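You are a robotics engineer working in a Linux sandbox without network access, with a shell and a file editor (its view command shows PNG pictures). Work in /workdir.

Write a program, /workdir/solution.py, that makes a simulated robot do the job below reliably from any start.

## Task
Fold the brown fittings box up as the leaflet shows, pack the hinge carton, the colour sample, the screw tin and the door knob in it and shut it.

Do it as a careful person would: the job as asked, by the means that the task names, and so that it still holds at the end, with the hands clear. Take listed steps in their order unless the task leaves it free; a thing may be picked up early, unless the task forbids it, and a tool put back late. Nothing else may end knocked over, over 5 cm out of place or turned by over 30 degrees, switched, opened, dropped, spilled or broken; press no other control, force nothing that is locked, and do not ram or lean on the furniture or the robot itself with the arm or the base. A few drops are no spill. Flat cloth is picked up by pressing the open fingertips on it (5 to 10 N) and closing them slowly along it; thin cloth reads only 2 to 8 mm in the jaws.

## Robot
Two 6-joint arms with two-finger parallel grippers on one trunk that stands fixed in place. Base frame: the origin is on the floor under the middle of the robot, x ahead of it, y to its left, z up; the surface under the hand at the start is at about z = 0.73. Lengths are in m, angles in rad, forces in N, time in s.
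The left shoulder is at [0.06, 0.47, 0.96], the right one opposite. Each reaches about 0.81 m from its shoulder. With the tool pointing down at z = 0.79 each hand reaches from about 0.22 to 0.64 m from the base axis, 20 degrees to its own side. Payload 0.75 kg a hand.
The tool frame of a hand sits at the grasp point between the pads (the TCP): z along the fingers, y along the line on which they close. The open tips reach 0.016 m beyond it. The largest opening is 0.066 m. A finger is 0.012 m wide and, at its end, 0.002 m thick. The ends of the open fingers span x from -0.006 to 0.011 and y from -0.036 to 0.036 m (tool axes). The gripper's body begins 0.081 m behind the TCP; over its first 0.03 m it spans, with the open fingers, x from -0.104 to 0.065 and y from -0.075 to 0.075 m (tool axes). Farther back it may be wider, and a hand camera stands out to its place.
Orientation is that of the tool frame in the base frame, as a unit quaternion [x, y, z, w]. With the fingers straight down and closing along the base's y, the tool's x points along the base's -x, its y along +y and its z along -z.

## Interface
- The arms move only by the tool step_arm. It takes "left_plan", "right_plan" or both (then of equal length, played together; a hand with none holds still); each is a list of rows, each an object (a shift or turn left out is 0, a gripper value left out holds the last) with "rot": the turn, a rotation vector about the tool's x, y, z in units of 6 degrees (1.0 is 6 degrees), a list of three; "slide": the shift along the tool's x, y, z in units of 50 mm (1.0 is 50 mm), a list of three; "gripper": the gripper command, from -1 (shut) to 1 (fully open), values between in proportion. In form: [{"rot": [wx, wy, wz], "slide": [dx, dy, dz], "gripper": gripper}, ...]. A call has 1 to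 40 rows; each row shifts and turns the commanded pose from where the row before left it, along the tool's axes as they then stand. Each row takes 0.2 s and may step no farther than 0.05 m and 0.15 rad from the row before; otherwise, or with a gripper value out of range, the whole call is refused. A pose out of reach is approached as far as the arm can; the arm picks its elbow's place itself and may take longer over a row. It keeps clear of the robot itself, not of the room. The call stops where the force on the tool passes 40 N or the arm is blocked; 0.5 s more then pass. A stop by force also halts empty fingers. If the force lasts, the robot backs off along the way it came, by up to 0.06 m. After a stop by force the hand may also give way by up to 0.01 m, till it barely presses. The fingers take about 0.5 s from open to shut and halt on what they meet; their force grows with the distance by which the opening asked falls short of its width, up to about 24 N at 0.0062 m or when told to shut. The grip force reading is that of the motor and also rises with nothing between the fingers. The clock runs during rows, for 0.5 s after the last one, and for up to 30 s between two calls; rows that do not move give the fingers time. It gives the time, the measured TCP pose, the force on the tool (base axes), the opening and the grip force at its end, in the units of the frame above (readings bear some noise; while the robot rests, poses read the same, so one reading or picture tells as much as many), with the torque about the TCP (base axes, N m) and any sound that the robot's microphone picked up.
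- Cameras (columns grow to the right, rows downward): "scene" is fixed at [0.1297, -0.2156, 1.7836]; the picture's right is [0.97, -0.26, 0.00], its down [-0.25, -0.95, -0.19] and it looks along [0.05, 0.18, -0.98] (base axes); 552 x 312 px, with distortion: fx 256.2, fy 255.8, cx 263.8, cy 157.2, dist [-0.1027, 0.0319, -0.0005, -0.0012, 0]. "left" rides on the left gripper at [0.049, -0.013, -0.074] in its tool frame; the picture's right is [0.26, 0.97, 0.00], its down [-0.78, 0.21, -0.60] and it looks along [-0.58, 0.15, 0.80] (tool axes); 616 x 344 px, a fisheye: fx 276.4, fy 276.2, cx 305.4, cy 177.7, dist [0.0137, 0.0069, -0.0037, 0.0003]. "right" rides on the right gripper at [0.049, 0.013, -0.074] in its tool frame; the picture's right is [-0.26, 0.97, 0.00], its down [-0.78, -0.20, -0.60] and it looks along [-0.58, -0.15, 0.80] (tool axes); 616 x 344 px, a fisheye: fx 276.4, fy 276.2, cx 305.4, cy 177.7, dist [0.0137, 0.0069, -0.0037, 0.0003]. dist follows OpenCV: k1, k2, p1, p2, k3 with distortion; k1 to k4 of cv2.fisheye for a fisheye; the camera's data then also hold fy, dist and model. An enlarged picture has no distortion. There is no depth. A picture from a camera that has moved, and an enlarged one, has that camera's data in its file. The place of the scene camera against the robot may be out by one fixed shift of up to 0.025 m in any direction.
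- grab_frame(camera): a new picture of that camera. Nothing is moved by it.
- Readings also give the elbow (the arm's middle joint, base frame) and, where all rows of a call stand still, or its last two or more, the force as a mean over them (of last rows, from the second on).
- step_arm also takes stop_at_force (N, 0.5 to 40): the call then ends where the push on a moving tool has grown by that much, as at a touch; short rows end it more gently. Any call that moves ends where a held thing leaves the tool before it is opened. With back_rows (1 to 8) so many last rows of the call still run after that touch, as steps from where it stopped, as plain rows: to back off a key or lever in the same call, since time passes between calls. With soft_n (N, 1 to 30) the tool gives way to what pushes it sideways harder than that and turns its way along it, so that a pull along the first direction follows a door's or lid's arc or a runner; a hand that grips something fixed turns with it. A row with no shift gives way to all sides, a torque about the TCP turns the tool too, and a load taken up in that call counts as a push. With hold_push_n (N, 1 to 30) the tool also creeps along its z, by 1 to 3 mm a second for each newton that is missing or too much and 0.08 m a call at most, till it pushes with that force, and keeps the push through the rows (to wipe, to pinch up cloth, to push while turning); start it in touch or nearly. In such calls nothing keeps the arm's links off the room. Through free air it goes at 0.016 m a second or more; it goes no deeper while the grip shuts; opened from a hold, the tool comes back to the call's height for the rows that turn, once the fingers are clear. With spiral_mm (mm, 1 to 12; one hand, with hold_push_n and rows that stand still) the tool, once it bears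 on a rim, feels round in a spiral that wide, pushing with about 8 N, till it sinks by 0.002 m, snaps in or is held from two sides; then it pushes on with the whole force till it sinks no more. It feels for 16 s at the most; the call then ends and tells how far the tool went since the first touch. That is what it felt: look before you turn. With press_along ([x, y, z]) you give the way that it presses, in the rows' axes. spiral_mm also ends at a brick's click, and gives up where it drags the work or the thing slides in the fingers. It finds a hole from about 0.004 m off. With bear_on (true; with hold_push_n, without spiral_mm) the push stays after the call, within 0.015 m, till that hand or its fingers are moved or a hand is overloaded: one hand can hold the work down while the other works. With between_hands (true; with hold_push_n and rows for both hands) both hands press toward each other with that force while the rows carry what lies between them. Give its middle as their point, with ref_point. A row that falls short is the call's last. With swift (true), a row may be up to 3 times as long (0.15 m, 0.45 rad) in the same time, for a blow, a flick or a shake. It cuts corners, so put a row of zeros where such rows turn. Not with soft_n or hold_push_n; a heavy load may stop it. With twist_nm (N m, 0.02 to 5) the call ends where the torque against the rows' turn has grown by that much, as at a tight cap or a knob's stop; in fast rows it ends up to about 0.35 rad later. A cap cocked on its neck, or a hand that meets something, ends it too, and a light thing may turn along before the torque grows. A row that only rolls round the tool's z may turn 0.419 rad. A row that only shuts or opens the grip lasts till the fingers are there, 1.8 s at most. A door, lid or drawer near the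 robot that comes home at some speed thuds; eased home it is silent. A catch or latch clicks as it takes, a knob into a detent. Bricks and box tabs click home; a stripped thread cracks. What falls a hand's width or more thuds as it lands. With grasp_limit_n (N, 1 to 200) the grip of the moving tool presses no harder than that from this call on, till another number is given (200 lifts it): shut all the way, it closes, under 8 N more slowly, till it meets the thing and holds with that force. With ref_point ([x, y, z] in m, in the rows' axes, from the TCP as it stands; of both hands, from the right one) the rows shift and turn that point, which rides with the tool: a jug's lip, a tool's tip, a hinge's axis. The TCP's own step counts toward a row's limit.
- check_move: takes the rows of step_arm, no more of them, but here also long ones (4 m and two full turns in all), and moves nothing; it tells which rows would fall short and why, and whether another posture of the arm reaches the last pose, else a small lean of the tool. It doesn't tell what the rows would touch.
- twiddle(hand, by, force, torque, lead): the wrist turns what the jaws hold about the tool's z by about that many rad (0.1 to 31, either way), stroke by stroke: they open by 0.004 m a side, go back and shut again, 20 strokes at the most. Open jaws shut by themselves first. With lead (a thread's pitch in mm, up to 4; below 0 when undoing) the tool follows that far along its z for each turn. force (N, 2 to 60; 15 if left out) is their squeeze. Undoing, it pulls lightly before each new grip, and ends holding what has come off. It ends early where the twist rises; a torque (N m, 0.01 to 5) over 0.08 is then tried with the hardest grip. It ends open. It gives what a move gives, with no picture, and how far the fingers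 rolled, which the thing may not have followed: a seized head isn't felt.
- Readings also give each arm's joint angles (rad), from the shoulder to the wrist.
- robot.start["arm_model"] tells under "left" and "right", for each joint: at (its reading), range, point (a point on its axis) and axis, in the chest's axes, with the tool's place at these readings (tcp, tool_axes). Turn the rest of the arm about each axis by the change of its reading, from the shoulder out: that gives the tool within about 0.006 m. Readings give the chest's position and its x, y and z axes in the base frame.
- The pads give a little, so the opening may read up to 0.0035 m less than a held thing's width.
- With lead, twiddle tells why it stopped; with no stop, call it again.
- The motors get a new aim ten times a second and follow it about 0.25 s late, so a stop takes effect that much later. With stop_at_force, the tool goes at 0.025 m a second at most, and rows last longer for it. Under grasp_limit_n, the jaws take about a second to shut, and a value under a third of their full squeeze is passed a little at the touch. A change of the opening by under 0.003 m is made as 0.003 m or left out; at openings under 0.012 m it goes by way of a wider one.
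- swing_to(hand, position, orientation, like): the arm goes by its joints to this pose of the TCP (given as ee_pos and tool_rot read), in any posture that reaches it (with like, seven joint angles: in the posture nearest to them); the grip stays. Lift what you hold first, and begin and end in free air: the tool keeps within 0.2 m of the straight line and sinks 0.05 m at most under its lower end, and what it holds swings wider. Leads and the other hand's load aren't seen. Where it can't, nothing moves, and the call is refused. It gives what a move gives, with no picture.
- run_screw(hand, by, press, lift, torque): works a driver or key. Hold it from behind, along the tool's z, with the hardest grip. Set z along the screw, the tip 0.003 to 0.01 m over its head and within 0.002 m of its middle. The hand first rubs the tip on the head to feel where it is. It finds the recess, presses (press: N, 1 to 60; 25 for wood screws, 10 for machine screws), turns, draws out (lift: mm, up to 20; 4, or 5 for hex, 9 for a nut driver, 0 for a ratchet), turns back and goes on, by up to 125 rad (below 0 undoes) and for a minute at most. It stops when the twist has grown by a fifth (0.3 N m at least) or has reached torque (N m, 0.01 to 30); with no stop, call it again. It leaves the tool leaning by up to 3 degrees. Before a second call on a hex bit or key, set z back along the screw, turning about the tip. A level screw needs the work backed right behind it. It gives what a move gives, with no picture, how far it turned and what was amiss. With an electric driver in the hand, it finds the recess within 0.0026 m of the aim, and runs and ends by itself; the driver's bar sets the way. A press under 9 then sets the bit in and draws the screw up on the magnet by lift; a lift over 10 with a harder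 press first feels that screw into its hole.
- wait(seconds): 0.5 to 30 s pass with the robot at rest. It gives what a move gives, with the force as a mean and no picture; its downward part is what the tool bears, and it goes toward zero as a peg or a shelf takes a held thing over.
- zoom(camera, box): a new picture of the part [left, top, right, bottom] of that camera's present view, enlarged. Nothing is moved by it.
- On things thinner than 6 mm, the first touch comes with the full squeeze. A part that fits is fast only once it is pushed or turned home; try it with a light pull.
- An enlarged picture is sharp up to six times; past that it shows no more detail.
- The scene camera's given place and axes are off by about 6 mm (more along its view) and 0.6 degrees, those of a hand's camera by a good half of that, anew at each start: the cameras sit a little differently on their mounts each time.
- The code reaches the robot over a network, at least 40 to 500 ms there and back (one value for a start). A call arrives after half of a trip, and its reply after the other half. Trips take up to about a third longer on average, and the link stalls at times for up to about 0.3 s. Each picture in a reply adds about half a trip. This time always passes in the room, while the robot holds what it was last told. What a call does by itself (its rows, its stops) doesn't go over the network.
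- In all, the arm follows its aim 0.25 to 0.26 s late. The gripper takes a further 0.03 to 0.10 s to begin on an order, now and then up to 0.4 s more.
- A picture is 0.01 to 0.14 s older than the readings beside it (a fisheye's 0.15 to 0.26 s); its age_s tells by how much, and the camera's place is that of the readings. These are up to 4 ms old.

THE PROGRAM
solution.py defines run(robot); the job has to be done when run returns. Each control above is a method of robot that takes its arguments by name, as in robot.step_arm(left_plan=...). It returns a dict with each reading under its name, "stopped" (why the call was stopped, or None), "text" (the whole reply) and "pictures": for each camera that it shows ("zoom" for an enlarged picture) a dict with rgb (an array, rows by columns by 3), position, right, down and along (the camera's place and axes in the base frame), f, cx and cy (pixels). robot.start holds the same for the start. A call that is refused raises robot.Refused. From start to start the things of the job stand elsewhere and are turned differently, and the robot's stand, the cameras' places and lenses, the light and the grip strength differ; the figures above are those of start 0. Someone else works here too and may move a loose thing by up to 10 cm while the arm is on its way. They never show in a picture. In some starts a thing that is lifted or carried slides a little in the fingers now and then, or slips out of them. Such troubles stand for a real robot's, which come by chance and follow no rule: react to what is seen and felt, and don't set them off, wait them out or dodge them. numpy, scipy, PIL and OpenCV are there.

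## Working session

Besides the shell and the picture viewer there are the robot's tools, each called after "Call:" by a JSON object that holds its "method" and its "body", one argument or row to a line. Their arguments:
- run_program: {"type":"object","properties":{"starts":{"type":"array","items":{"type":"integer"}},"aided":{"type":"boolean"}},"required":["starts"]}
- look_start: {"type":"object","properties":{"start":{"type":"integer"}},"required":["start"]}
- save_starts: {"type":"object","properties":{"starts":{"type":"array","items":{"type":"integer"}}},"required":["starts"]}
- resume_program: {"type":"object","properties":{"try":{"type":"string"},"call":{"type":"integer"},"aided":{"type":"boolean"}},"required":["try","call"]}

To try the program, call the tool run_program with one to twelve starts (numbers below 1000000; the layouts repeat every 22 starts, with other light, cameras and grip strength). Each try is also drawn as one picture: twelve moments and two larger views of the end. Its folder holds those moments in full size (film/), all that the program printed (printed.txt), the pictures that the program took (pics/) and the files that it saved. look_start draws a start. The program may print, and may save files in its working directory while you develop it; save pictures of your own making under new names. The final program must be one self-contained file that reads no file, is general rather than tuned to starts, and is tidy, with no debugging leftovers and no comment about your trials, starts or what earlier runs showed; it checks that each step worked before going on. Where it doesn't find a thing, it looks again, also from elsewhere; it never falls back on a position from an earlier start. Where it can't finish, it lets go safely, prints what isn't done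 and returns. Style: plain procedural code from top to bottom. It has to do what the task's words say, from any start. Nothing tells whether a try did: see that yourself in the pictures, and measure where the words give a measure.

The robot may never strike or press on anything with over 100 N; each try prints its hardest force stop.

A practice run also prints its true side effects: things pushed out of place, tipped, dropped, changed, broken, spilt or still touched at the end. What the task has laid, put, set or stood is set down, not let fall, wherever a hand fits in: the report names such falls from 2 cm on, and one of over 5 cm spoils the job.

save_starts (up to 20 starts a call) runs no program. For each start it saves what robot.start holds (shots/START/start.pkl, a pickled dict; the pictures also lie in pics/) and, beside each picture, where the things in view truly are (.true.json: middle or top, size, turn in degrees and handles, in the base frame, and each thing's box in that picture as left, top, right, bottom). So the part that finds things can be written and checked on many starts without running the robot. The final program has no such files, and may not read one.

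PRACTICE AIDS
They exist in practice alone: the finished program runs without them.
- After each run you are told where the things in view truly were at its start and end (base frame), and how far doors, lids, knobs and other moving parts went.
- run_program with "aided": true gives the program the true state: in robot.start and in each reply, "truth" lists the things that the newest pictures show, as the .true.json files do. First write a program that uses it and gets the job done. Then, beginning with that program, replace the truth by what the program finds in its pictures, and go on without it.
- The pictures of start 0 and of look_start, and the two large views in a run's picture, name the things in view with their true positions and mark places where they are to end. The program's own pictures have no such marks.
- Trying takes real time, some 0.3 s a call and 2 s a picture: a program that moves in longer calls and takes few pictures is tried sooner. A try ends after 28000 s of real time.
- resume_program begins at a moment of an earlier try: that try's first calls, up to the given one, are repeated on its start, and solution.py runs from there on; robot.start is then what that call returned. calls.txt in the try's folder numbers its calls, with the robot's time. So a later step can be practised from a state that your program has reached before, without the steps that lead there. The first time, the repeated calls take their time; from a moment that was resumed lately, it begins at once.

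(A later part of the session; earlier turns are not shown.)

```bash
cd /workdir && ls && cat mk.sh && cat dev/lib2.py
```

```text
dev
m.py
mk.sh
pics
runs
shots
solution.py
start0
tools.py
view
#!/bin/bash
# usage: mk.sh exp.py [state.pkl]
cd /workdir; python3 - "$@" <<'P'
import sys,base64
s=open('dev/lib2.py').read().replace('#KIN',open('dev/kin.py').read())+open('dev/ops.py').read()
if len(sys.argv)>2: s+='STATE=%r\n'%base64.b64encode(open(sys.argv[2],'rb').read())
open('solution.py','w').write(s+open(sys.argv[1]).read())
P
cd /tmp; python3 - <<'P'
import sys,pickle,json
sys.path.insert(0,'/workdir'); import solution as m
class R: start=pickle.load(open('/workdir/shots/9/start.pkl','rb'))
R.start['truth']=json.load(open('/workdir/shots/9/pics/000_scene.true.json'))['things']
m.S['dry']=1; m.run(R); print(open('log.txt').read())
P
import numpy as np, pickle, cv2, os, re
from scipy.spatial.transform import Rotation as Rot
np.set_printoptions(precision=4,suppress=True,linewidth=200)
HANDS=('left','right'); S={}
LOG=open('log.txt','w')
def log(*a): print(*a,file=LOG); LOG.flush()
def unit(v): v=np.array(v,float); return v/np.linalg.norm(v)
def turn(axis,deg): return Rot.from_rotvec(unit(axis)*np.radians(deg)).as_matrix()
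def frame(z,x):
    z=unit(z); x=unit(np.array(x,float)-np.dot(x,z)*z); return np.column_stack([x,np.cross(z,x),z])
def angle(R0,R1): return np.linalg.norm(Rot.from_matrix(R0.T@R1).as_rotvec())
sin=lambda a: np.sin(np.radians(a)); cos=lambda a: np.cos(np.radians(a))
#KIN
def friction(h,q):
    ax,pt,p,R=chain(h,q); r=lambda c:np.hypot(*(c-pt[0])[:2])
    g=9.8*(0.4*r(pt[2])+0.3*(r(pt[2])+r(pt[4]))+0.3*r(pt[4])+0.45*r(p-R[:,2]*0.095))
    return np.array([2.5,3+1.75*g,6.5,3.0,3.3,2.8])/1000,max(0,g-4.5)*np.array([0,-3.9,1.8,0,-1.7,0])/1000
def pose(h): return fk(h,joints(h)+S['off'][h])
def width(h): return S['last'][h+'_grip_width']*1000
def begin(robot,off):
    S.update(robot=robot,last=robot.start,off=off,n=0,w={h:66. for h in HANDS},press={})
    S['cmd']={h:fk(h,joints(h)) for h in HANDS}
    S['q']={h:joints(h)+off[h] for h in HANDS}; S['dir']={h:np.zeros(6) for h in HANDS}
    for k,v in (('trim',0),('sag',0),('fric',1)): S[k]={h:np.full(6,float(v)) for h in HANDS}
def mark(tag):
    report(tag)
    if S.get('dry'): return
    st={k:v for k,v in S.items() if k not in('robot','last','scene')}
    pickle.dump(st,open('state_%s.pkl'%tag,'wb')); log('MARK',tag,'call',S['n'])
def restore(robot):
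    import base64
    S.update(pickle.loads(base64.b64decode(STATE))); S.update(robot=robot,last=robot.start)
    if S.get('dry'): go(grip={h:S['w'][h] for h in HANDS})
def aim(h): return fk(h,S['q'][h])
def densify(start,way,v,w,g):
    out=[]; p0,R0,w0=start
    for p1,R1,w1 in way:
        w1=w0 if w1 is None else w1
        n=max(1,int(np.ceil(max(np.linalg.norm(p1-p0)/v,angle(R0,R1)/w,abs(w1-w0)/g)-1e-6)))
        rv=Rot.from_matrix(R0.T@R1).as_rotvec()
        out+=[(p0+(p1-p0)*i/n,R0@Rot.from_rotvec(rv*i/n).as_matrix(),w0+(w1-w0)*i/n) for i in range(1,n+1)]
        p0,R0,w0=p1,R1,w1
    return out
KP=np.array([85,230,220,40,120,20.])
def go(ways={},v=25,w=6,g=30,grip={},still=0,press={},free=False,**kw):
    S['press'].update(press); S['w'].update(grip)
    P={h:densify((*aim(h),S['w'][h]),way,v/1000,np.radians(w),g) for h,way in ways.items()}
    for h in list(grip)+list(press): P.setdefault(h,[(*aim(h),S['w'][h])])
    n=max(len(p) for p in P.values())+still
    for h in P: P[h]+=[P[h][-1]]*(n-len(P[h]))
    if S.get('dry'):
        for i in range(n):
            for h in P:
                q=ik(h,*P[h][i][:2],S['q'][h])
                if np.abs(q-S['q'][h]).max()>0.35: log('   jump',h,q-S['q'][h])
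                S['q'][h]=q; S['w'][h]=P[h][i][2]
            watch()
        S['rows']=S.get('rows',0)+n
        S['last']={h+k:v for h in HANDS for k,v in (('_joint angles',np.insert(S['q'][h]-S['off'][h],2,0)),('_grip_width',S['w'][h]/1000),('_wrist_force',np.zeros(3)))}
        return {'stopped':None}
    for h in P:
        ws=[r[2] for r in P[h]]
        for i in range(n-2,-1,-1):
            if abs(ws[i]-ws[i+1])<3.2 : ws[i]=ws[i+1]
        P[h]=[(p,R,wn) for (p,R,_),wn in zip(P[h],ws)]
    i=0
    while i<n:
        plans={}
        for h in P:
            p,R=S['cmd'][h]; rows=[]
            for pn,Rn,wn in P[h][i:i+40]:
                q=ik(h,pn,Rn,S['q'][h])
                if np.any(q<LIM[:,0]) or np.any(q>LIM[:,1]): log('LIMIT',h,q); raise RuntimeError('limit %s %s'%(h,q))
                dq=q-S['q'][h]; S['trim'][h]*=np.exp(-np.abs(dq)/0.1)
                d=S['dir'][h]=np.clip(S['dir'][h]+dq/0.002,-1,1); S['q'][h]=q; S['w'][h]=wn
                ax,pt,pp,RR=chain(h,q); Fp=S['A']@np.array(S['press'].get(h,(0,0,0)),float)
                if np.linalg.norm(Fp)>11: d=0*d
                pn,Rn=fk(h,q-S['off'][h]+d*friction(h,q)[0]+friction(h,q)[1]+S['trim'][h]+np.cross(ax,pp+RR[:,2]*0.016-pt)@Fp/KP)
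                rv=Rot.from_matrix(R.T@Rn).as_rotvec(); sl=R.T@(pn-p)
                k=min(1,0.148/max(np.linalg.norm(rv),1e-9),0.049/max(np.linalg.norm(sl),1e-9)); rv*=k; sl*=k
                rows.append({'slide':[float(a) for a in sl/0.05],'rot':[float(a) for a in rv/np.radians(6)],'gripper':float(np.clip(wn/33-1,-1,1))})
                p,R=p+R@sl,R@Rot.from_rotvec(rv).as_matrix()
            plans[h+'_plan']=rows; S['cmd'][h]=(p,R)
        r=S['robot'].step_arm(**plans,**kw); S['last']=r; S['n']+=1
        extra=[l for l in r['text'].split('\n') if not l.startswith(('left','right','chest','time_s','stops so far'))]
        if extra: log('   !!',str(extra)[:110])
        if r['stopped']:
            for h in P: S['cmd'][h]=fk(h,joints(h)); S['q'][h]=joints(h)+S['off'][h]
            if 'left the tool' in r['stopped']: i+=int(re.search(r'row (\d+)',r['stopped']).group(1))-1; continue
            S['stops']=S.get('stops',0)+1
            for h in P: S['press'][h]=(0,0,0)
            if 'stop_at_force' not in kw and S['stops']>2: raise RuntimeError(r['stopped'])
            return r
        i+=40
    return r
def settle(h,tol=1.3):
    for i in range(3):
        err=(pose(h)[0]-aim(h)[0])*1000
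        if S.get('dry') or np.hypot(*err[:2])<tol and abs(err[2])<2*tol: return
        e=S['q'][h]-S['off'][h]-joints(h); back=(e*S['dir'][h]<0)&(np.abs(e)>0.002)
        S['trim'][h]+=e*(e*S['dir'][h]>=0); S['dir'][h]=np.where(back,np.sign(e),S['dir'][h])
        go(grip={h:S['w'][h]}); log('     settle',err.round(1),((pose(h)[0]-aim(h)[0])*1000).round(1))
def bear(h,reading):
    for i in range(4):
        f=S['last'][h+'_wrist_force'][2]
        if S.get('dry') or abs(f-reading)<3: return
        go(press={h:(0,0,min(-2,S['press'][h][2]-(reading-f)/1.5))}); log('     bear',round(f),round(S['last'][h+'_wrist_force'][2]),round(S['press'][h][2],1))
def wait(t):
    if not S.get('dry'): S['last']=S['robot'].wait(seconds=t); S['n']+=1
def set_box(c,yaw):
    ey=np.array([-sin(yaw),cos(yaw),0]); v=-ey; u=np.cross(v,[0,0,1]); u*=np.sign(u[0])
    S['O']=np.array([c[0],c[1],0.73]); S['A']=np.column_stack([u,v,[0,0,1]])
def W(p): return S['O']+S['A']@np.array(p,float)/1000
def B(p): return S['A'].T@(p-S['O'])*1000
def ori(z,x): return frame(S['A']@np.array(z,float),S['A']@np.array(x,float))
def spin(axis,deg,R): return turn(S['A']@np.array(axis,float),deg*np.linalg.det(S['A']))@R
def lean(tu,tv): return unit([np.tan(np.radians(tu)),np.tan(np.radians(tv)),-1])
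def at(p,R,ref=(0,0,16),w=None): return W(p)-R@np.array(ref)/1000,R,w
def finger(R,toward,w=66,x=0): return np.array([x,np.sign(R[:,1]@(S['A']@np.array(toward,float)))*w/2,16])
def rep(tag,h,ref=(0,0,16)):
    if S.get('dry'): return
    p,R=pose(h); c=aim(h); ref=np.array(ref)/1000
    log(tag,h[0],'tip',B(p+R@ref).round(1),'err',(S['A'].T@(p+R@ref-c[0]-c[1]@ref)*1000).round(1),'rot',np.degrees(S['A'].T@Rot.from_matrix(R@c[1].T).as_rotvec()).round(1),'F',(S['A'].T@S['last'][h+'_wrist_force']).round(0),'w %.1f'%width(h))
def project(c,P):
    d=np.asarray(P,float)-c['position']; x,y,z=d@c['right'],d@c['down'],d@c['along']
    return np.stack([c['cx']+c['f']*x/z,c['cy']+c['f']*y/z],-1)
def things(r): return {t['name'].replace('brown fittings box','').strip() or 'box':t for t in r.get('truth',[])}
def look(tag,cams=('left','right'),P=None,half=0.25):
    if S.get('dry'): return {}
    T={}; rb=S['robot']
    for cam in cams:
        if cam=='zoom':
            if 'scene' not in S: S['scene']=rb.grab_frame(camera='scene')['pictures']['scene']; S['n']+=1
            c=S['scene']; X=W(P or (0,0,0)); u,v=project(c,X); w=half*c['f']/((X-c['position'])@c['along'])
            r=rb.zoom(camera='scene',box=[max(0,u-w),max(0,v-w*0.57),min(552,u+w),min(312,v+w*0.57)])
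        else: r=rb.grab_frame(camera=cam)
        S['n']+=1; T.update(things(r))
    b=T.get('box',{})
    log('#%d'%S['n'],tag,'box',b.get('centre'),b.get('yaw'),b.get('tilt'),' '.join('%s=%.1f'%(''.join(w[0] for w in n.split()) if ' ' in n else n,t['now']) for n,t in sorted(T.items()) if 'now' in t and abs(t['now'])>0.4))
    return T
def rebox(T):
    """exact box frame from the hinge truths"""
    if 'box' not in T: return
    b=T['box']; yaw=b['yaw']
    if 'lid' in T and abs(T['back wall']['now'] if 'back wall' in T else 9)<3:
        d=np.subtract(T['lid']['pivot'],b['centre']); y2=np.degrees(np.arctan2(-d[0],d[1])); yaw+=0.5*np.clip((y2-yaw+180)%360-180,-1,1)
    set_box(b['centre'],yaw)
OFF9={'left':np.radians([0.29,0.08,-0.05,-0.78,0.07,0.11]),'right':np.radians([-0.35,-0.1,-0.28,1.87,-0.91,-1.05])}
# ---- design-time clearance model
BOXES=np.array([[-30,30,-75,75,-111,-81],[-35,35,-35,35,-200,-111],[-120,-30,-24,24,-145,-85],[30,68,-33,33,-105,-70],[-28,28,-63,63,-81,-50]],float)
def hand_points(w):
    P=[]
    for b in BOXES[:4]:
        g=np.stack(np.meshgrid(*[np.linspace(b[2*i],b[2*i+1],4) for i in range(3)]),-1).reshape(-1,3); P.append(g)
    for t in np.linspace(0,1,5):
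        for s in (1,-1):
            for x in (1,-1):
                for o in (0,1): P.append([[x*(6+22*t),s*(w/2+o*(2+28*t)),16-71*t]])
    return np.vstack(P)/1000
def clearance():
    pts={h:aim(h)[0]+hand_points(S['w'][h])@aim(h)[1].T for h in HANDS}; best=1e9
    for h,o in (HANDS,HANDS[::-1]):
        p,R=aim(o); L=(pts[h]-p)@R*1000
        d=np.maximum(BOXES[None,:,0::2]-L[:,None],L[:,None]-BOXES[None,:,1::2])
        best=min(best,(np.linalg.norm(np.maximum(d,0),axis=2)+np.minimum(d.max(2),0)).min())
    out={'hands':best}
    for h in HANDS:
        q=S['q'][h]; pt=chain(h,q)[1]; n=h[0]
        out[n+'table']=(pts[h][:256,2].min()-0.73)*1000
        out[n+'plat']=np.maximum(pts[h][:,0]-0.16,pts[h][:,2]-0.83).min()*1000
        out[n+'reach']=(0.606-np.linalg.norm(pt[3]-pt[0]))*1000; out[n+'q4']=abs(q[4])*50
        out.update({n+'lim%d'%j:100*min(q[j]-LIM[j,0],LIM[j,1]-q[j]) for j in range(6)})
    return out
def watch():
    if not S.get('dry'): return
    m=S.setdefault('min',{})
    for k,v in clearance().items(): m[k]=min(m.get(k,1e9),v)
def report(tag):
    if S.get('dry'): log('==',tag,{k:round(v) for k,v in S.pop('min',{}).items() if v<20},'rows',S.pop('rows',0))
```

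```bash
cd /workdir && cat dev/ops.py && cat dev/e10.py && cat dev/kin.py
```

```text
UP=np.array([0,0,1.]); EU=np.array([1.,0,0]); EV=np.array([0,1.,0])
def role(h): return 1 if h==S['F'] else -1
def other(h): return HANDS[h=='left']
def upright(h,pitch,yaw=0):
    """fingers close along u; wrist leans to the hand's own end of the blank"""
    return spin(UP,yaw*role(h),ori(lean(0,-pitch*role(h)),(0,role(h),0)))
def natural(h,p,tilt=None):
    d=(p-shoulder(h))*[1,1,0]; r=np.linalg.norm(d); d/=r
    if tilt is None: tilt=np.clip(np.degrees(np.arcsin(np.clip((r-0.54)/0.216,0,1))),0,50)
    return frame(d*sin(tilt)-UP*cos(tilt),-d)
def rest(h): return at((-20,role(h)*(235 if h==S['F'] else 235),150),upright(h,15),w=66)
def rise(h,z=110):
    p,R=aim(h); return p+UP*max(0,z/1000+0.73-p[2]-R[2,2]*0.016),R,None
def over(wp,dz): return wp[0]+UP*dz/1000,wp[1],wp[2]
def hold(h,u,v,tilt=35,force=10):
    R=ori(lean(10,-tilt*role(h)),(0,role(h),0)); wp=at((u,v,2.6+6*sin(tilt+15)),R,w=0)
    go({h:[rise(h),over(wp,100),over(wp,10)]},free=True); go({h:[wp]},v=4,press={h:(0,0,-2)}); go(press={h:(0,0,-force)},still=1); rep('hold',h)
def leave(h,home=True):
    go({h:[over((*aim(h),None),10),rise(h)]+([rest(h)] if home else [])},press={h:(0,0,0)})
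def drag(centre,yaw):
    F,L=S['F'],other(S['F']); spots={F:(0,60,0),L:(0,-215,0)}
    O0,A0=S['O'],S['A']; centre=np.array(centre)+0.008*unit(centre-O0[:2]); a=(yaw-np.degrees(np.arctan2(A0[0,1],-A0[1,1]))+180)%360-180
    def place(h,t,dz=0):
        p=O0+(np.append(centre,0.73)-O0)*t+turn(UP,a*t)@A0@np.array(spots[h])/1000; R=natural(h,p)
        return p+UP*(2.6+dz+6*np.hypot(*R[:2,2]))/1000-R[:,2]*0.016,R,0
    go({h:[rise(h),place(h,0,100),place(h,0,10)] for h in HANDS},free=True); go({h:[place(h,0)] for h in HANDS},v=4)
    go(press={h:(0,0,-9) for h in HANDS},still=1)
    n=int(max(np.linalg.norm(place(h,1)[0]-place(h,0)[0]) for h in HANDS)/0.008)+2
    go({h:[place(h,t) for t in np.linspace(0,1,n)[1:]] for h in HANDS},still=1)
    set_box(centre,yaw)
    for h in HANDS: rep('dragged',h)
    go(press={h:(0,0,-3) for h in HANDS},still=1); go(press={h:(0,0,0) for h in HANDS})
    for h in HANDS: rep('eased',h)
    go({h:[place(h,1,10),place(h,1,110),rest(h)] for h in HANDS},free=True)
def within(h,wp,most=0.58):
    p,R,w=wp; tip=p+R[:,2]*0.016; d=tip-R[:,2]*0.216-shoulder(h); over=np.linalg.norm(d)-most
    if over>0: R=turn(np.cross(d,UP),np.degrees(over/0.216))@R
    return tip-R[:,2]*0.016,R,w
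def squeeze(h): return S['last'].get(h+'_grasp_force',9)
def see(tag,cams=('scene',)):
    T=look(tag,cams); rebox(T); S.setdefault('ang',{}).update({k:t['now'] for k,t in T.items() if 'now' in t}); return T
def pinch(h,crease,n,L,R0,bent,d=10.5,top=56,rho=-1.9,push=21):
    """one bite: the inner fingertip holds the parent panel d behind the crease; the outer one carries the flap's edge"""
    n=np.array(n,float); axis=np.cross(UP,n); x=6*np.sign(-R0[2,0]) if abs(R0[2,0])>0.03 else 0
    def P(a,w,cmd=None,z=0): return at(np.array(crease)+n*(d+2)+UP*(3+z),spin(axis,a,R0),finger(R0,n,w+4,x),w if cmd is None else cmd)
    def show(t): log('  ',t,'w %.1f f %.1f'%(width(h),squeeze(h)),(S['A'].T@S['last'][h+'_wrist_force']).round(),'d %.1f'%((B(pose(h)[0]+pose(h)[1]@finger(R0,n,width(h),x)/1000)-crease)@n))
    def rolled(a0,a,w0,w1,cmd,z=0): return [P(a0+(a-a0)*t,w0+(w1-w0)*t,cmd,z) for t in np.linspace(0,1,int(abs(a-a0)/6)+2)[1:]]
    reach=L*cos(bent)+d; w0=min(66,reach+6); a=min(0,rho+bent/3)
    if np.linalg.norm(aim(h)[0]-P(a,w0)[0])>0.04: go({h:[rise(h),P(a,w0,z=100)]})
    go({h:[P(a,w0,z=15),P(a,w0,z=6)]},still=1,grasp_limit_n=9); settle(h); go({h:[P(a,w0)]},v=3); go({h:[P(a,w0)]},press={h:-UP*push},still=1)
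    if bent<36:
        go({h:[P(a,reach,reach-7)]},still=3); w=width(h); show('shut')
        go({h:rolled(a,20,w,w-1,w-8)},w=3.1); show('roll'); go({h:rolled(20,top,w-1,w-2,w-8)},w=3.1,press={h:-UP*(push-4)}); show('roll'); w=width(h)
        go({h:[P(top,w),P(top,min(66,w+12))]},g=5,press={h:-UP*14}); w=S['w'][h]
        go({h:[P(top,w,z=5)]+rolled(top,0,w,w,w,8)+[P(0,66,z=20)]},w=6.1,press={h:(0,0,0)})
    else:
        go({h:[P(a,reach),P(a,d+2)]},g=4,still=1,grasp_limit_n=200); show('closed')
        go({h:rolled(0,52,d+2,d-2,d-2)},w=3.1,press={h:-UP*(push-4)}); show('over')
        go({h:rolled(52,10,d-2,d+4,d+4)+[P(5,45)]},g=6,press={h:-UP*14}); go({h:[P(5,45,z=8),P(5,45,z=70)]},press={h:(0,0,0)})
def fold(names,h,crease,n,L,R0,**kw):
    for i in range(7):
        bent=sum(S.get('ang',{}).get(k,0) for k in names) if not S.get('dry') else (0,20,45,69)[i]
        if bent>55: return
        pinch(h,crease,n,L,R0,bent,rho=(-1.9,-1.3,-2.6)[i%3],**kw); see(names[0],('scene',h))
    raise RuntimeError('no fold')
def side(s,h,pitch=8): return fold(['left side' if s>0 else 'right side'],h,(s*91.5,role(h)*55,0),(-s,0,0),51,upright(h,pitch))
def ear(s,h,top=138,r=36,z=33):
    """grasps the ear at hand h's end of side s and turns it about its crease"""
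    e=role(h); R0=upright(h,0); C=np.array([s*91.5,e*83.3,z])
    def P(a,w,dz=0,out=0): return within(h,at(C+np.array([-s*sin(a)*r+s*out,e*cos(a)*r,dz]),spin(UP,s*e*a,R0),w=w))
    go({h:[rise(h),P(0,46,70,8),P(0,46,0,8)]},grasp_limit_n=200); settle(h)
    go({h:[P(0,0)]},g=9,still=2); log('   ear w %.1f'%width(h))
    go({h:[P(a,0) for a in np.linspace(0,top,21)[1:]]},w=8.4); rep('ear',h); look('turned',(h,))
    go({h:[P(a,0) for a in np.linspace(top,80,10)[1:]]+[P(80,30),P(80,30,70)]},w=8.4,g=10); report('ear %d'%s); return see('ear',(h,other(h)))
def across(h,tilt,pitch=0):
    """fingers close along v; tilt leans the wrist toward the front"""
    return spin(EU,-tilt,ori(lean(pitch,0),(-1,0,0)))
def inner_point(a,b,s):
    return np.array([0,86.6,1.3])+sum(l*np.array([0,cos(t),sin(t)]) for l,t in ((51,a),(6.8,a+b/2),(s,a+b)))
def lift_front(h,b0=66):
    P=lambda a,b,w,s=31: at(inner_point(a,b,s),across(h,90-a-b),w=w)
    go({h:[rise(h),P(0,b0,40,100),P(0,b0,40)]},grasp_limit_n=200); go({h:[P(0,b0,0)]},still=3); log('   grip %.1f'%width(h))
    go({h:[P(75*t,b0+(42-b0)*t,0) for t in np.linspace(0,1,11)[1:]]}); look('lifted',(h,other(h)))
    go({h:[P(75-40*t,42+(b0-42)*t,0) for t in np.linspace(0,1,6)[1:]]+[P(35,b0,30),P(35,b0,30,80)]},g=10); return see('front',(h,other(h)))
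def jaws(h,lo,up,cmd=None,u=0):
    d=np.subtract(up,lo); w=np.hypot(*d); m=np.add(up,lo)/2
    return at((u,*m),across(h,np.degrees(np.arctan2(d[1],-d[0]))),w=w if cmd is None else cmd)
def roll_over(h):
    J=lambda *a,**k: jaws(h,*a,**k); cams=(h,'zoom')
    go({h:[over(J((175,37),(152,70)),60),J((175,37),(152,70))]})
    go({h:[J((143,36),(120,69)),J((94,33),(71,66))]},v=8); look('a',cams,(0,60,30),0.15)
    go({h:[J((88.5,28),(54,53))]},v=5,w=4); look('b',cams,(0,60,30),0.15)
    go({h:[J((88.5,25),(58,34))]},v=5,w=4); look('c',cams,(0,60,30),0.15)
    go({h:[J((88.5,22),(78.5,22),0)]},v=4,w=4,g=5,still=3); log('   w %.1f'%width(h)); rep('pinch',h); look('d',cams,(0,60,30),0.15)
def run(robot):
    restore(robot); F,L='left','right'
    side(1,F); mark('far'); side(-1,F); mark('sides')
    go({F:[rise(F),rest(F)]}); hold(L,0,-105,force=20); see('held',(L,))
    ear(1,F); ear(-1,F); mark('fears')
    go({F:[rise(F),rest(F)]}); leave(L); hold(F,0,110,force=20); see('held',(F,))
    ear(1,L); ear(-1,L); mark('ears')
    go({L:[rise(L),rest(L)]}); leave(F,False)
    fold(['inner wall','wall top'],F,(0,144.4,0),(0,-1,0),49,across(F,0,8),d=10); mark('inner')
    go({F:[rise(F),over(at((0,170,110),across(F,10)),0)]}); hold(L,0,-105,force=20); see('held',(L,))
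    lift_front(F); mark('lifted')
    roll_over(F); mark('rolled')
SIDE={'left':1.0,'right':-1.0}
UPPER,BEND,FORE,HAND=0.30594,0.19611,0.30,0.2
LIM=np.array([[-3.05,3.05],[-1.815,1.22],[0.25,3.1],[-3.05,3.05],[-1.83,2.19],[-3.05,3.05]])
def rx(a): c,s=np.cos(a),np.sin(a); return np.array([[1,0,0],[0,c,-s],[0,s,c]])
def ry(a): c,s=np.cos(a),np.sin(a); return np.array([[c,0,s],[0,1,0],[-s,0,c]])
def rz(a): c,s=np.cos(a),np.sin(a); return np.array([[c,-s,0],[s,c,0],[0,0,1]])
def shoulder(h): return np.array([0.06,0.47*SIDE[h],0.96])
def chain(h,q):
    s=-SIDE[h]; A=rz(s*q[0]); sh=shoulder(h)
    el=sh+A@ry(q[1]+BEND)[:,2]*UPPER; B=A@ry(q[1]+q[2]); wr=el+B[:,2]*FORE
    C=B@rz(s*q[3]); R=C@ry(q[4])@rz(s*q[5])
    return np.array([[0,0,s],A[:,1],A[:,1],s*B[:,2],C[:,1],s*R[:,2]]),np.array([sh,sh,el,wr,wr,wr]),wr+R[:,2]*HAND,R
def fk(h,q): return chain(h,q)[2:]
def ik(h,p,R,near):
    s=-SIDE[h]; d=p-R[:,2]*HAND-shoulder(h); L=np.linalg.norm(d); r=np.hypot(d[0],d[1])
    c=(L*L-UPPER**2-FORE**2)/(2*UPPER*FORE); e=np.arccos(np.clip(c,-1,1))
    q0=s*np.arctan2(d[1],d[0]); q1=np.arctan2(r,d[2])-np.arctan2(FORE*np.sin(e),UPPER+FORE*np.cos(e))-BEND; q2=e+BEND
    M=(rz(s*q0)@ry(q1+q2)).T@R; best=None
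    for f in (1,-1):
        q=np.array([q0,q1,q2,s*np.arctan2(f*M[1,2],f*M[0,2]),f*np.arccos(np.clip(M[2,2],-1,1)),s*np.arctan2(f*M[2,1],-f*M[2,0])])
        q=near+(q-near+np.pi)%(2*np.pi)-np.pi
        if best is None or np.abs(q-near).sum()<np.abs(best-near).sum(): best=q
    return best
def joints(h,r=None): return np.array((r or S['last'])[h+'_joint angles'])[[0,1,3,4,5,6]]
```

View /workdir/view/leaf.png

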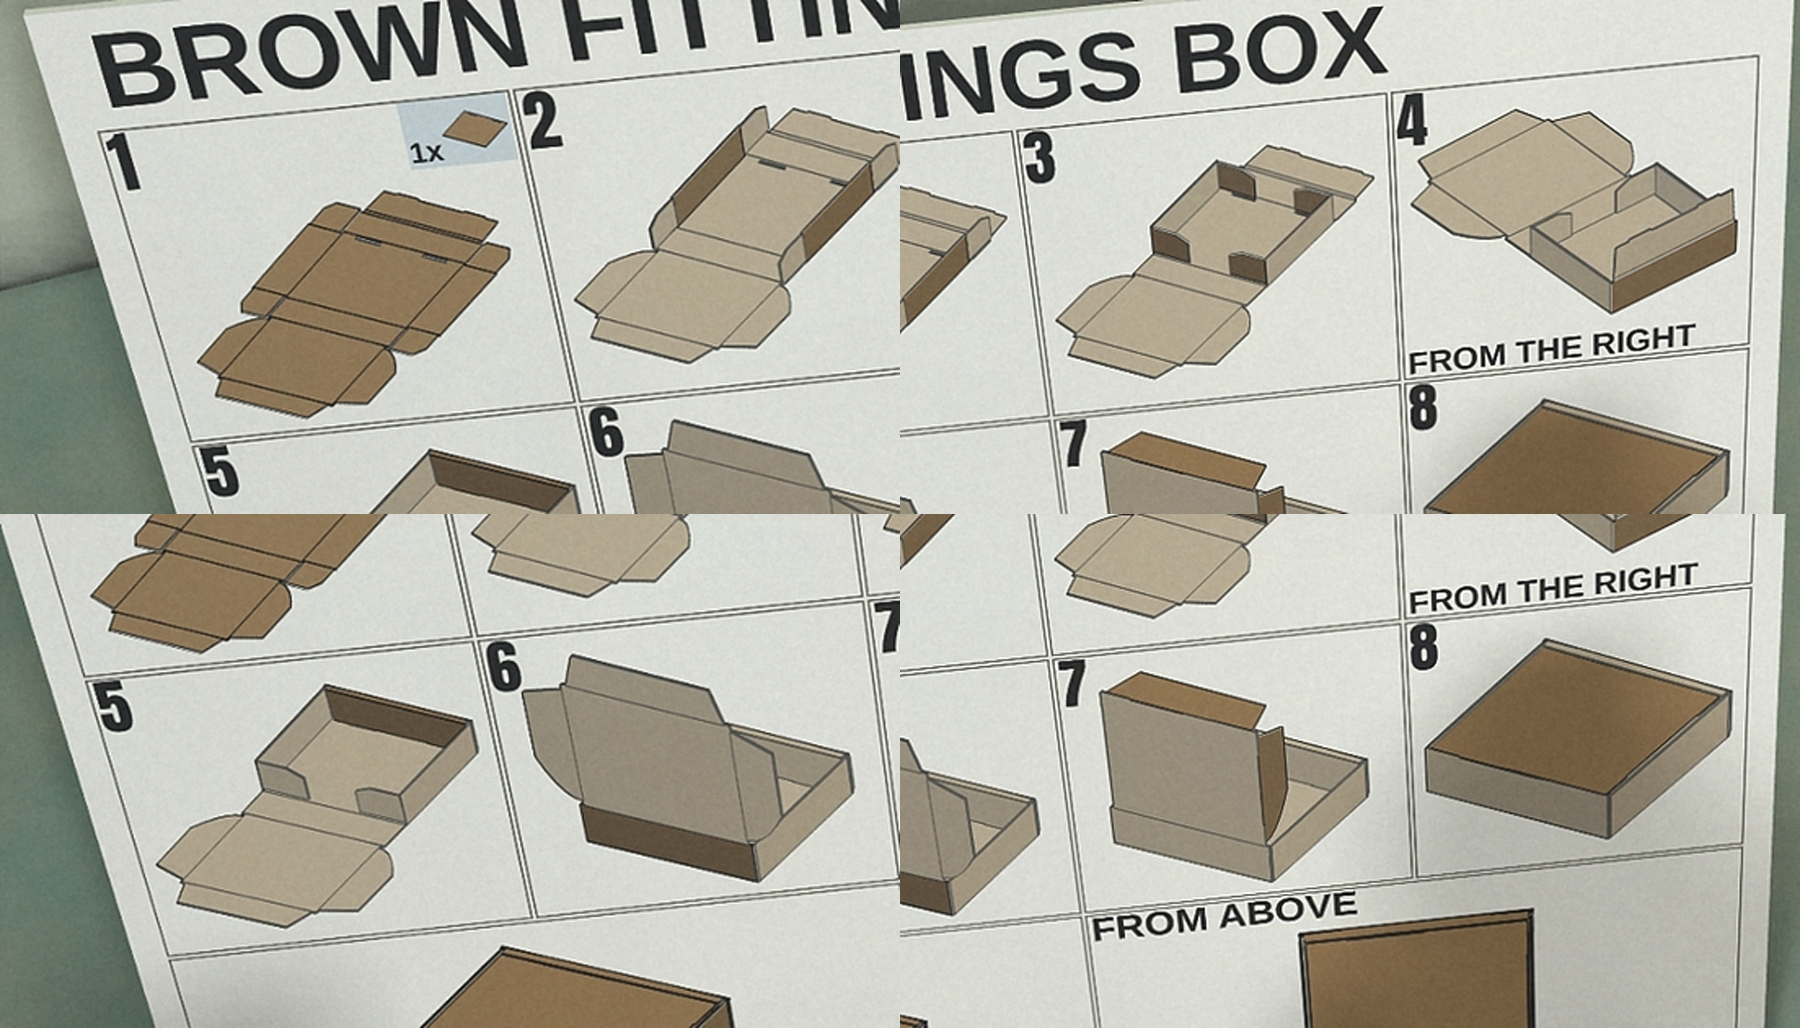

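```bash
cd /workdir && sed -i "s/51,upright(h,pitch))/51,upright(h,pitch,5*s))/" dev/ops.py && grep -n "def side" dev/ops.py && ./mk.sh dev/e10.py runs/023_start9/state_drag.pkl | grep -e == -e jump -e Err -e File; cat m.py; cat tools.py
```

```text
66:def side(s,h,pitch=8): return fold(['left side' if s>0 else 'right side'],h,(s*91.5,role(h)*55,0),(-s,0,0),51,upright(h,pitch,5*s))
== far {'ltable': 4, 'llim1': 18} rows 168
== sides {'ltable': 4, 'llim1': 10} rows 167
== ear 1 {'rq4': 16} rows 82
== ear -1 {'llim5': 3, 'rq4': 16} rows 61
== fears {} rows 0
== ear 1 {'rq4': 16, 'rlim1': 17} rows 97
== ear -1 {'rlim5': 12} rows 61
== ears {} rows 0
== inner {'ltable': 6, 'lq4': 19, 'llim1': 7} rows 193
== lifted {'rq4': 16} rows 53
== rolled {'rq4': 16} rows 47
import sys,glob,os
from tools import *
run=sorted(glob.glob('runs/*'))[-1] if not os.path.isdir('runs/'+sys.argv[1]) else 'runs/'+sys.argv[1]
a=[x for x in sys.argv[1:] if not os.path.isdir('runs/'+x)]
f=sorted(glob.glob(run+'/pics/*.png'),key=lambda s:int(os.path.basename(s).split('_')[0])); f=[x for x in f if not os.path.basename(x).startswith('000')]
f=eval('f['+a[0]+']'); cols=int(a[1]) if len(a)>1 else 3; fx=float(a[2]) if len(a)>2 else 0.9
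mont(f,'view/a.png',cols,fx); print(run,len(f))
import cv2, json, numpy as np
def load(f):
    c=json.load(open(f[:-4]+'.json'))
    for k in ('position','right','down','along','dist'):
        if k in c: c[k]=np.array(c[k],float)
    c['rgb']=cv2.imread(f)[:,:,::-1].copy(); return c
def project(c,P):
    d=np.asarray(P,float)-c['position']; x,y,z=d@c['right'],d@c['down'],d@c['along']
    if c.get('model')=='fisheye':
        r=np.hypot(x,y)+1e-12; t=np.arctan2(r,z); k=c['dist']
        td=t*(1+k[0]*t**2+k[1]*t**4+k[2]*t**6+k[3]*t**8); a,b=x*td/r,y*td/r
    else:
        a,b=x/z,y/z
        if 'dist' in c:
            k1,k2,p1,p2,k3=c['dist']; r2=a*a+b*b; s=1+k1*r2+k2*r2**2+k3*r2**3
            a,b=a*s+2*p1*a*b+p2*(r2+2*a*a), b*s+p1*(r2+2*b*b)+2*p2*a*b
    return np.stack([c['cx']+c['f']*a,c['cy']+c.get('fy',c['f'])*b],-1)
def rect(c,o,ex,ey,xr,yr,s=0.0005,grid=0.01):
    xs=np.arange(xr[0],xr[1],s); ys=np.arange(yr[0],yr[1],s); X,Y=np.meshgrid(xs,ys)
    uv=project(c,np.array(o)+X[...,None]*np.array(ex)+Y[...,None]*np.array(ey)).astype(np.float32)
    im=cv2.remap(c['rgb'],uv[...,0],uv[...,1],cv2.INTER_CUBIC)[:,:,::-1].copy()
    if grid:
        o2=im.copy()
        for x in np.arange(np.ceil(xr[0]/grid),xr[1]/grid):
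            u=int(round((x*grid-xr[0])/s)); cv2.line(o2,(u,0),(u,len(ys)),(255,255,0) if x%5==0 else (255,255,255),1)
            if x%2==0: cv2.putText(im,str(int(round(x*grid*1000))),(u-10,12),0,0.4,(0,255,255),1)
        for y in np.arange(np.ceil(yr[0]/grid),yr[1]/grid):
            v=int(round((y*grid-yr[0])/s)); cv2.line(o2,(0,v),(len(xs),v),(255,255,0) if y%5==0 else (255,255,255),1)
            if y%2==0: cv2.putText(im,str(int(round(y*grid*1000))),(0,v+4),0,0.4,(0,255,255),1)
        im=cv2.addWeighted(im,0.75,o2,0.25,0)
    return im
def mont(files,out,cols=2,fx=1.0):
    ims=[]
    for f in files:
        im=cv2.resize(cv2.imread(f),(int(552*fx),int(315*fx)),interpolation=cv2.INTER_AREA if fx<1 else cv2.INTER_CUBIC)
        cv2.putText(im,f.split('/')[-1][:-4],(3,14),0,0.5,(0,255,255),1); ims.append(im)
    while len(ims)%cols: ims.append(ims[0]*0)
    cv2.imwrite(out,np.vstack([np.hstack(ims[i:i+cols]) for i in range(0,len(ims),cols)]))
```

Call:
{"method": "resume_program", "body": {
  "try": "023_start9",
  "call": 16,
  "aided": true
}}

```text
start 9: the program crashed; ended at 268 s after 162 calls; force stops 0; side effects: none; picture: runs/036_start9/film.png
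truly, at the start (base frame, m): brown fittings box middle [0.454, 0.073, 0.731], turned -175.0 degrees; hinge carton middle [0.514, -0.366, 0.741], turned 147.0 degrees; brown fittings box inside top [0.455, 0.072, 0.733], turned -175.0 degrees; colour sample middle [0.332, -0.374, 0.739], turned 44.0 degrees; screw tin middle [0.626, 0.203, 0.74], turned -38.0 degrees; door knob middle [0.569, 0.41, 0.741], turned 113.0 degrees; brown fittings box right front ear middle [0.328, 0.175, 0.731], turned to -0.0 degrees (shut 90.0, open 0.0); brown fittings box front wall middle [0.444, 0.185, 0.731], turned to -0.0 degrees (shut 90.0, open 0.0); brown fittings box wall top middle [0.442, 0.214, 0.731], turned to -0.0 degrees (shut 90.0, open 0.0); brown fittings box inner wall middle [0.439, 0.242, 0.731], turned to -0.0 degrees (shut 90.0, open 0.0); brown fittings box right lid wing middle [0.368, -0.158, 0.731], turned to 0.0 degrees (shut 90.0, open 0.0); brown fittings box right side middle [0.338, 0.063, 0.731], turned to 0.0 degrees (shut 90.0, open 0.0); brown fittings box lid middle [0.474, -0.145, 0.731], turned to 0.0 degrees (shut 90.0, open 0.0); brown fittings box right back ear middle [0.348, -0.048, 0.731], turned to 0.0 degrees (shut 90.0, open 0.0); brown fittings box lid flap middle [0.483, -0.247, 0.731], turned to 0.0 degrees (shut 90.0, open 0.0); brown fittings box back wall middle [0.464, -0.038, 0.731], turned to -0.0 degrees (shut 90.0, open 0.0)
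truly, at the end (base frame, m): brown fittings box middle [0.363, 0.07, 0.732], turned 178.0 degrees; hinge carton middle [0.514, -0.366, 0.741], turned 147.0 degrees; brown fittings box inside top [0.363, 0.068, 0.733], turned 178.0 degrees; colour sample middle [0.332, -0.374, 0.739], turned 44.0 degrees; screw tin middle [0.626, 0.203, 0.74], turned -38.0 degrees; door knob middle [0.569, 0.41, 0.741], turned 113.0 degrees; brown fittings box lid flap middle [0.352, -0.251, 0.732], turned to 0.0 degrees (shut 90.0, open 0.0); brown fittings box lid middle [0.355, -0.149, 0.732], turned to -0.0 degrees (shut 90.0, open 0.0); brown fittings box right lid wing middle [0.248, -0.149, 0.732], turned to 0.0 degrees (shut 90.0, open 0.0); brown fittings box left lid wing middle [0.462, -0.156, 0.732], turned to 0.2 degrees (shut 90.0, open 0.0); brown fittings box back wall middle [0.359, -0.042, 0.732], turned to 0.0 degrees (shut 90.0, open 0.0); brown fittings box left back ear middle [0.459, -0.045, 0.756], turned to -1.1 degrees (shut 90.0, open 0.0); brown fittings box right back ear middle [0.242, -0.037, 0.732], turned to 1.1 degrees (shut 90.0, open 0.0); brown fittings box left side middle [0.462, 0.067, 0.756], turned to 71.5 degrees (shut 90.0, open 0.0); brown fittings box right side middle [0.246, 0.074, 0.732], turned to 0.0 degrees (shut 90.0, open 0.0); concealed hinge middle [0.375, -0.565, 0.752], turned -90.0 degrees
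truly, parts that move: brown fittings box right front ear turns from 90 (shut) to 0 (open) degrees: -0 at the start, -0 to 0.1 on the way, 0.1 at the end; brown fittings box front wall turns from 90 (shut) to 0 (open) degrees: -0 at the start, -0 to 0.3 on the way, 0.1 at the end; brown fittings box wall top turns from 90 (shut) to 0 (open) degrees: -0 at the start, -0.1 to -0 on the way, -0.1 at the end; brown fittings box inner wall turns from 90 (shut) to 0 (open) degrees: -0 at the start, -0.1 to -0 on the way, -0 at the end; brown fittings box right lid wing turns from 90 (shut) to 0 (open) degrees: 0 at the start, 0 to 0 on the way, 0 at the end; brown fittings box right side turns from 90 (shut) to 0 (open) degrees: 0 at the start, 0 to 0 on the way, 0 at the end; brown fittings box lid turns from 90 (shut) to 0 (open) degrees: 0 at the start, -0.2 to 0 on the way, -0 at the end; brown fittings box right back ear turns from 90 (shut) to 0 (open) degrees: 0 at the start, 0 to 1.1 on the way, 1.1 at the end
Traceback (most recent call last):
  File "solution.py", line 301, in run
    side(1,F); mark('far'); side(-1,F); mark('sides')
                            ~~~~^^^^^^
  File "solution.py", line 269, in side
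    def side(s,h,pitch=8): return fold(['left side' if s>0 else 'right side'],h,(s*91.5,role(h)*55,0),(-s,0,0),51,upright(h,pitch,5*s))
                                  ~~~~^^^^^^^^^^^^^^^^^^^^^^^^^^^^^^^^^^^^^^^^^^^^^^^^^^^^^^^^^^^^^^^^^^^^^^^^^^^^^^^^^^^^^^^^^^^^^^^^^
  File "solution.py", line 268, in fold
    raise RuntimeError('no fold')
RuntimeError: no fold
```

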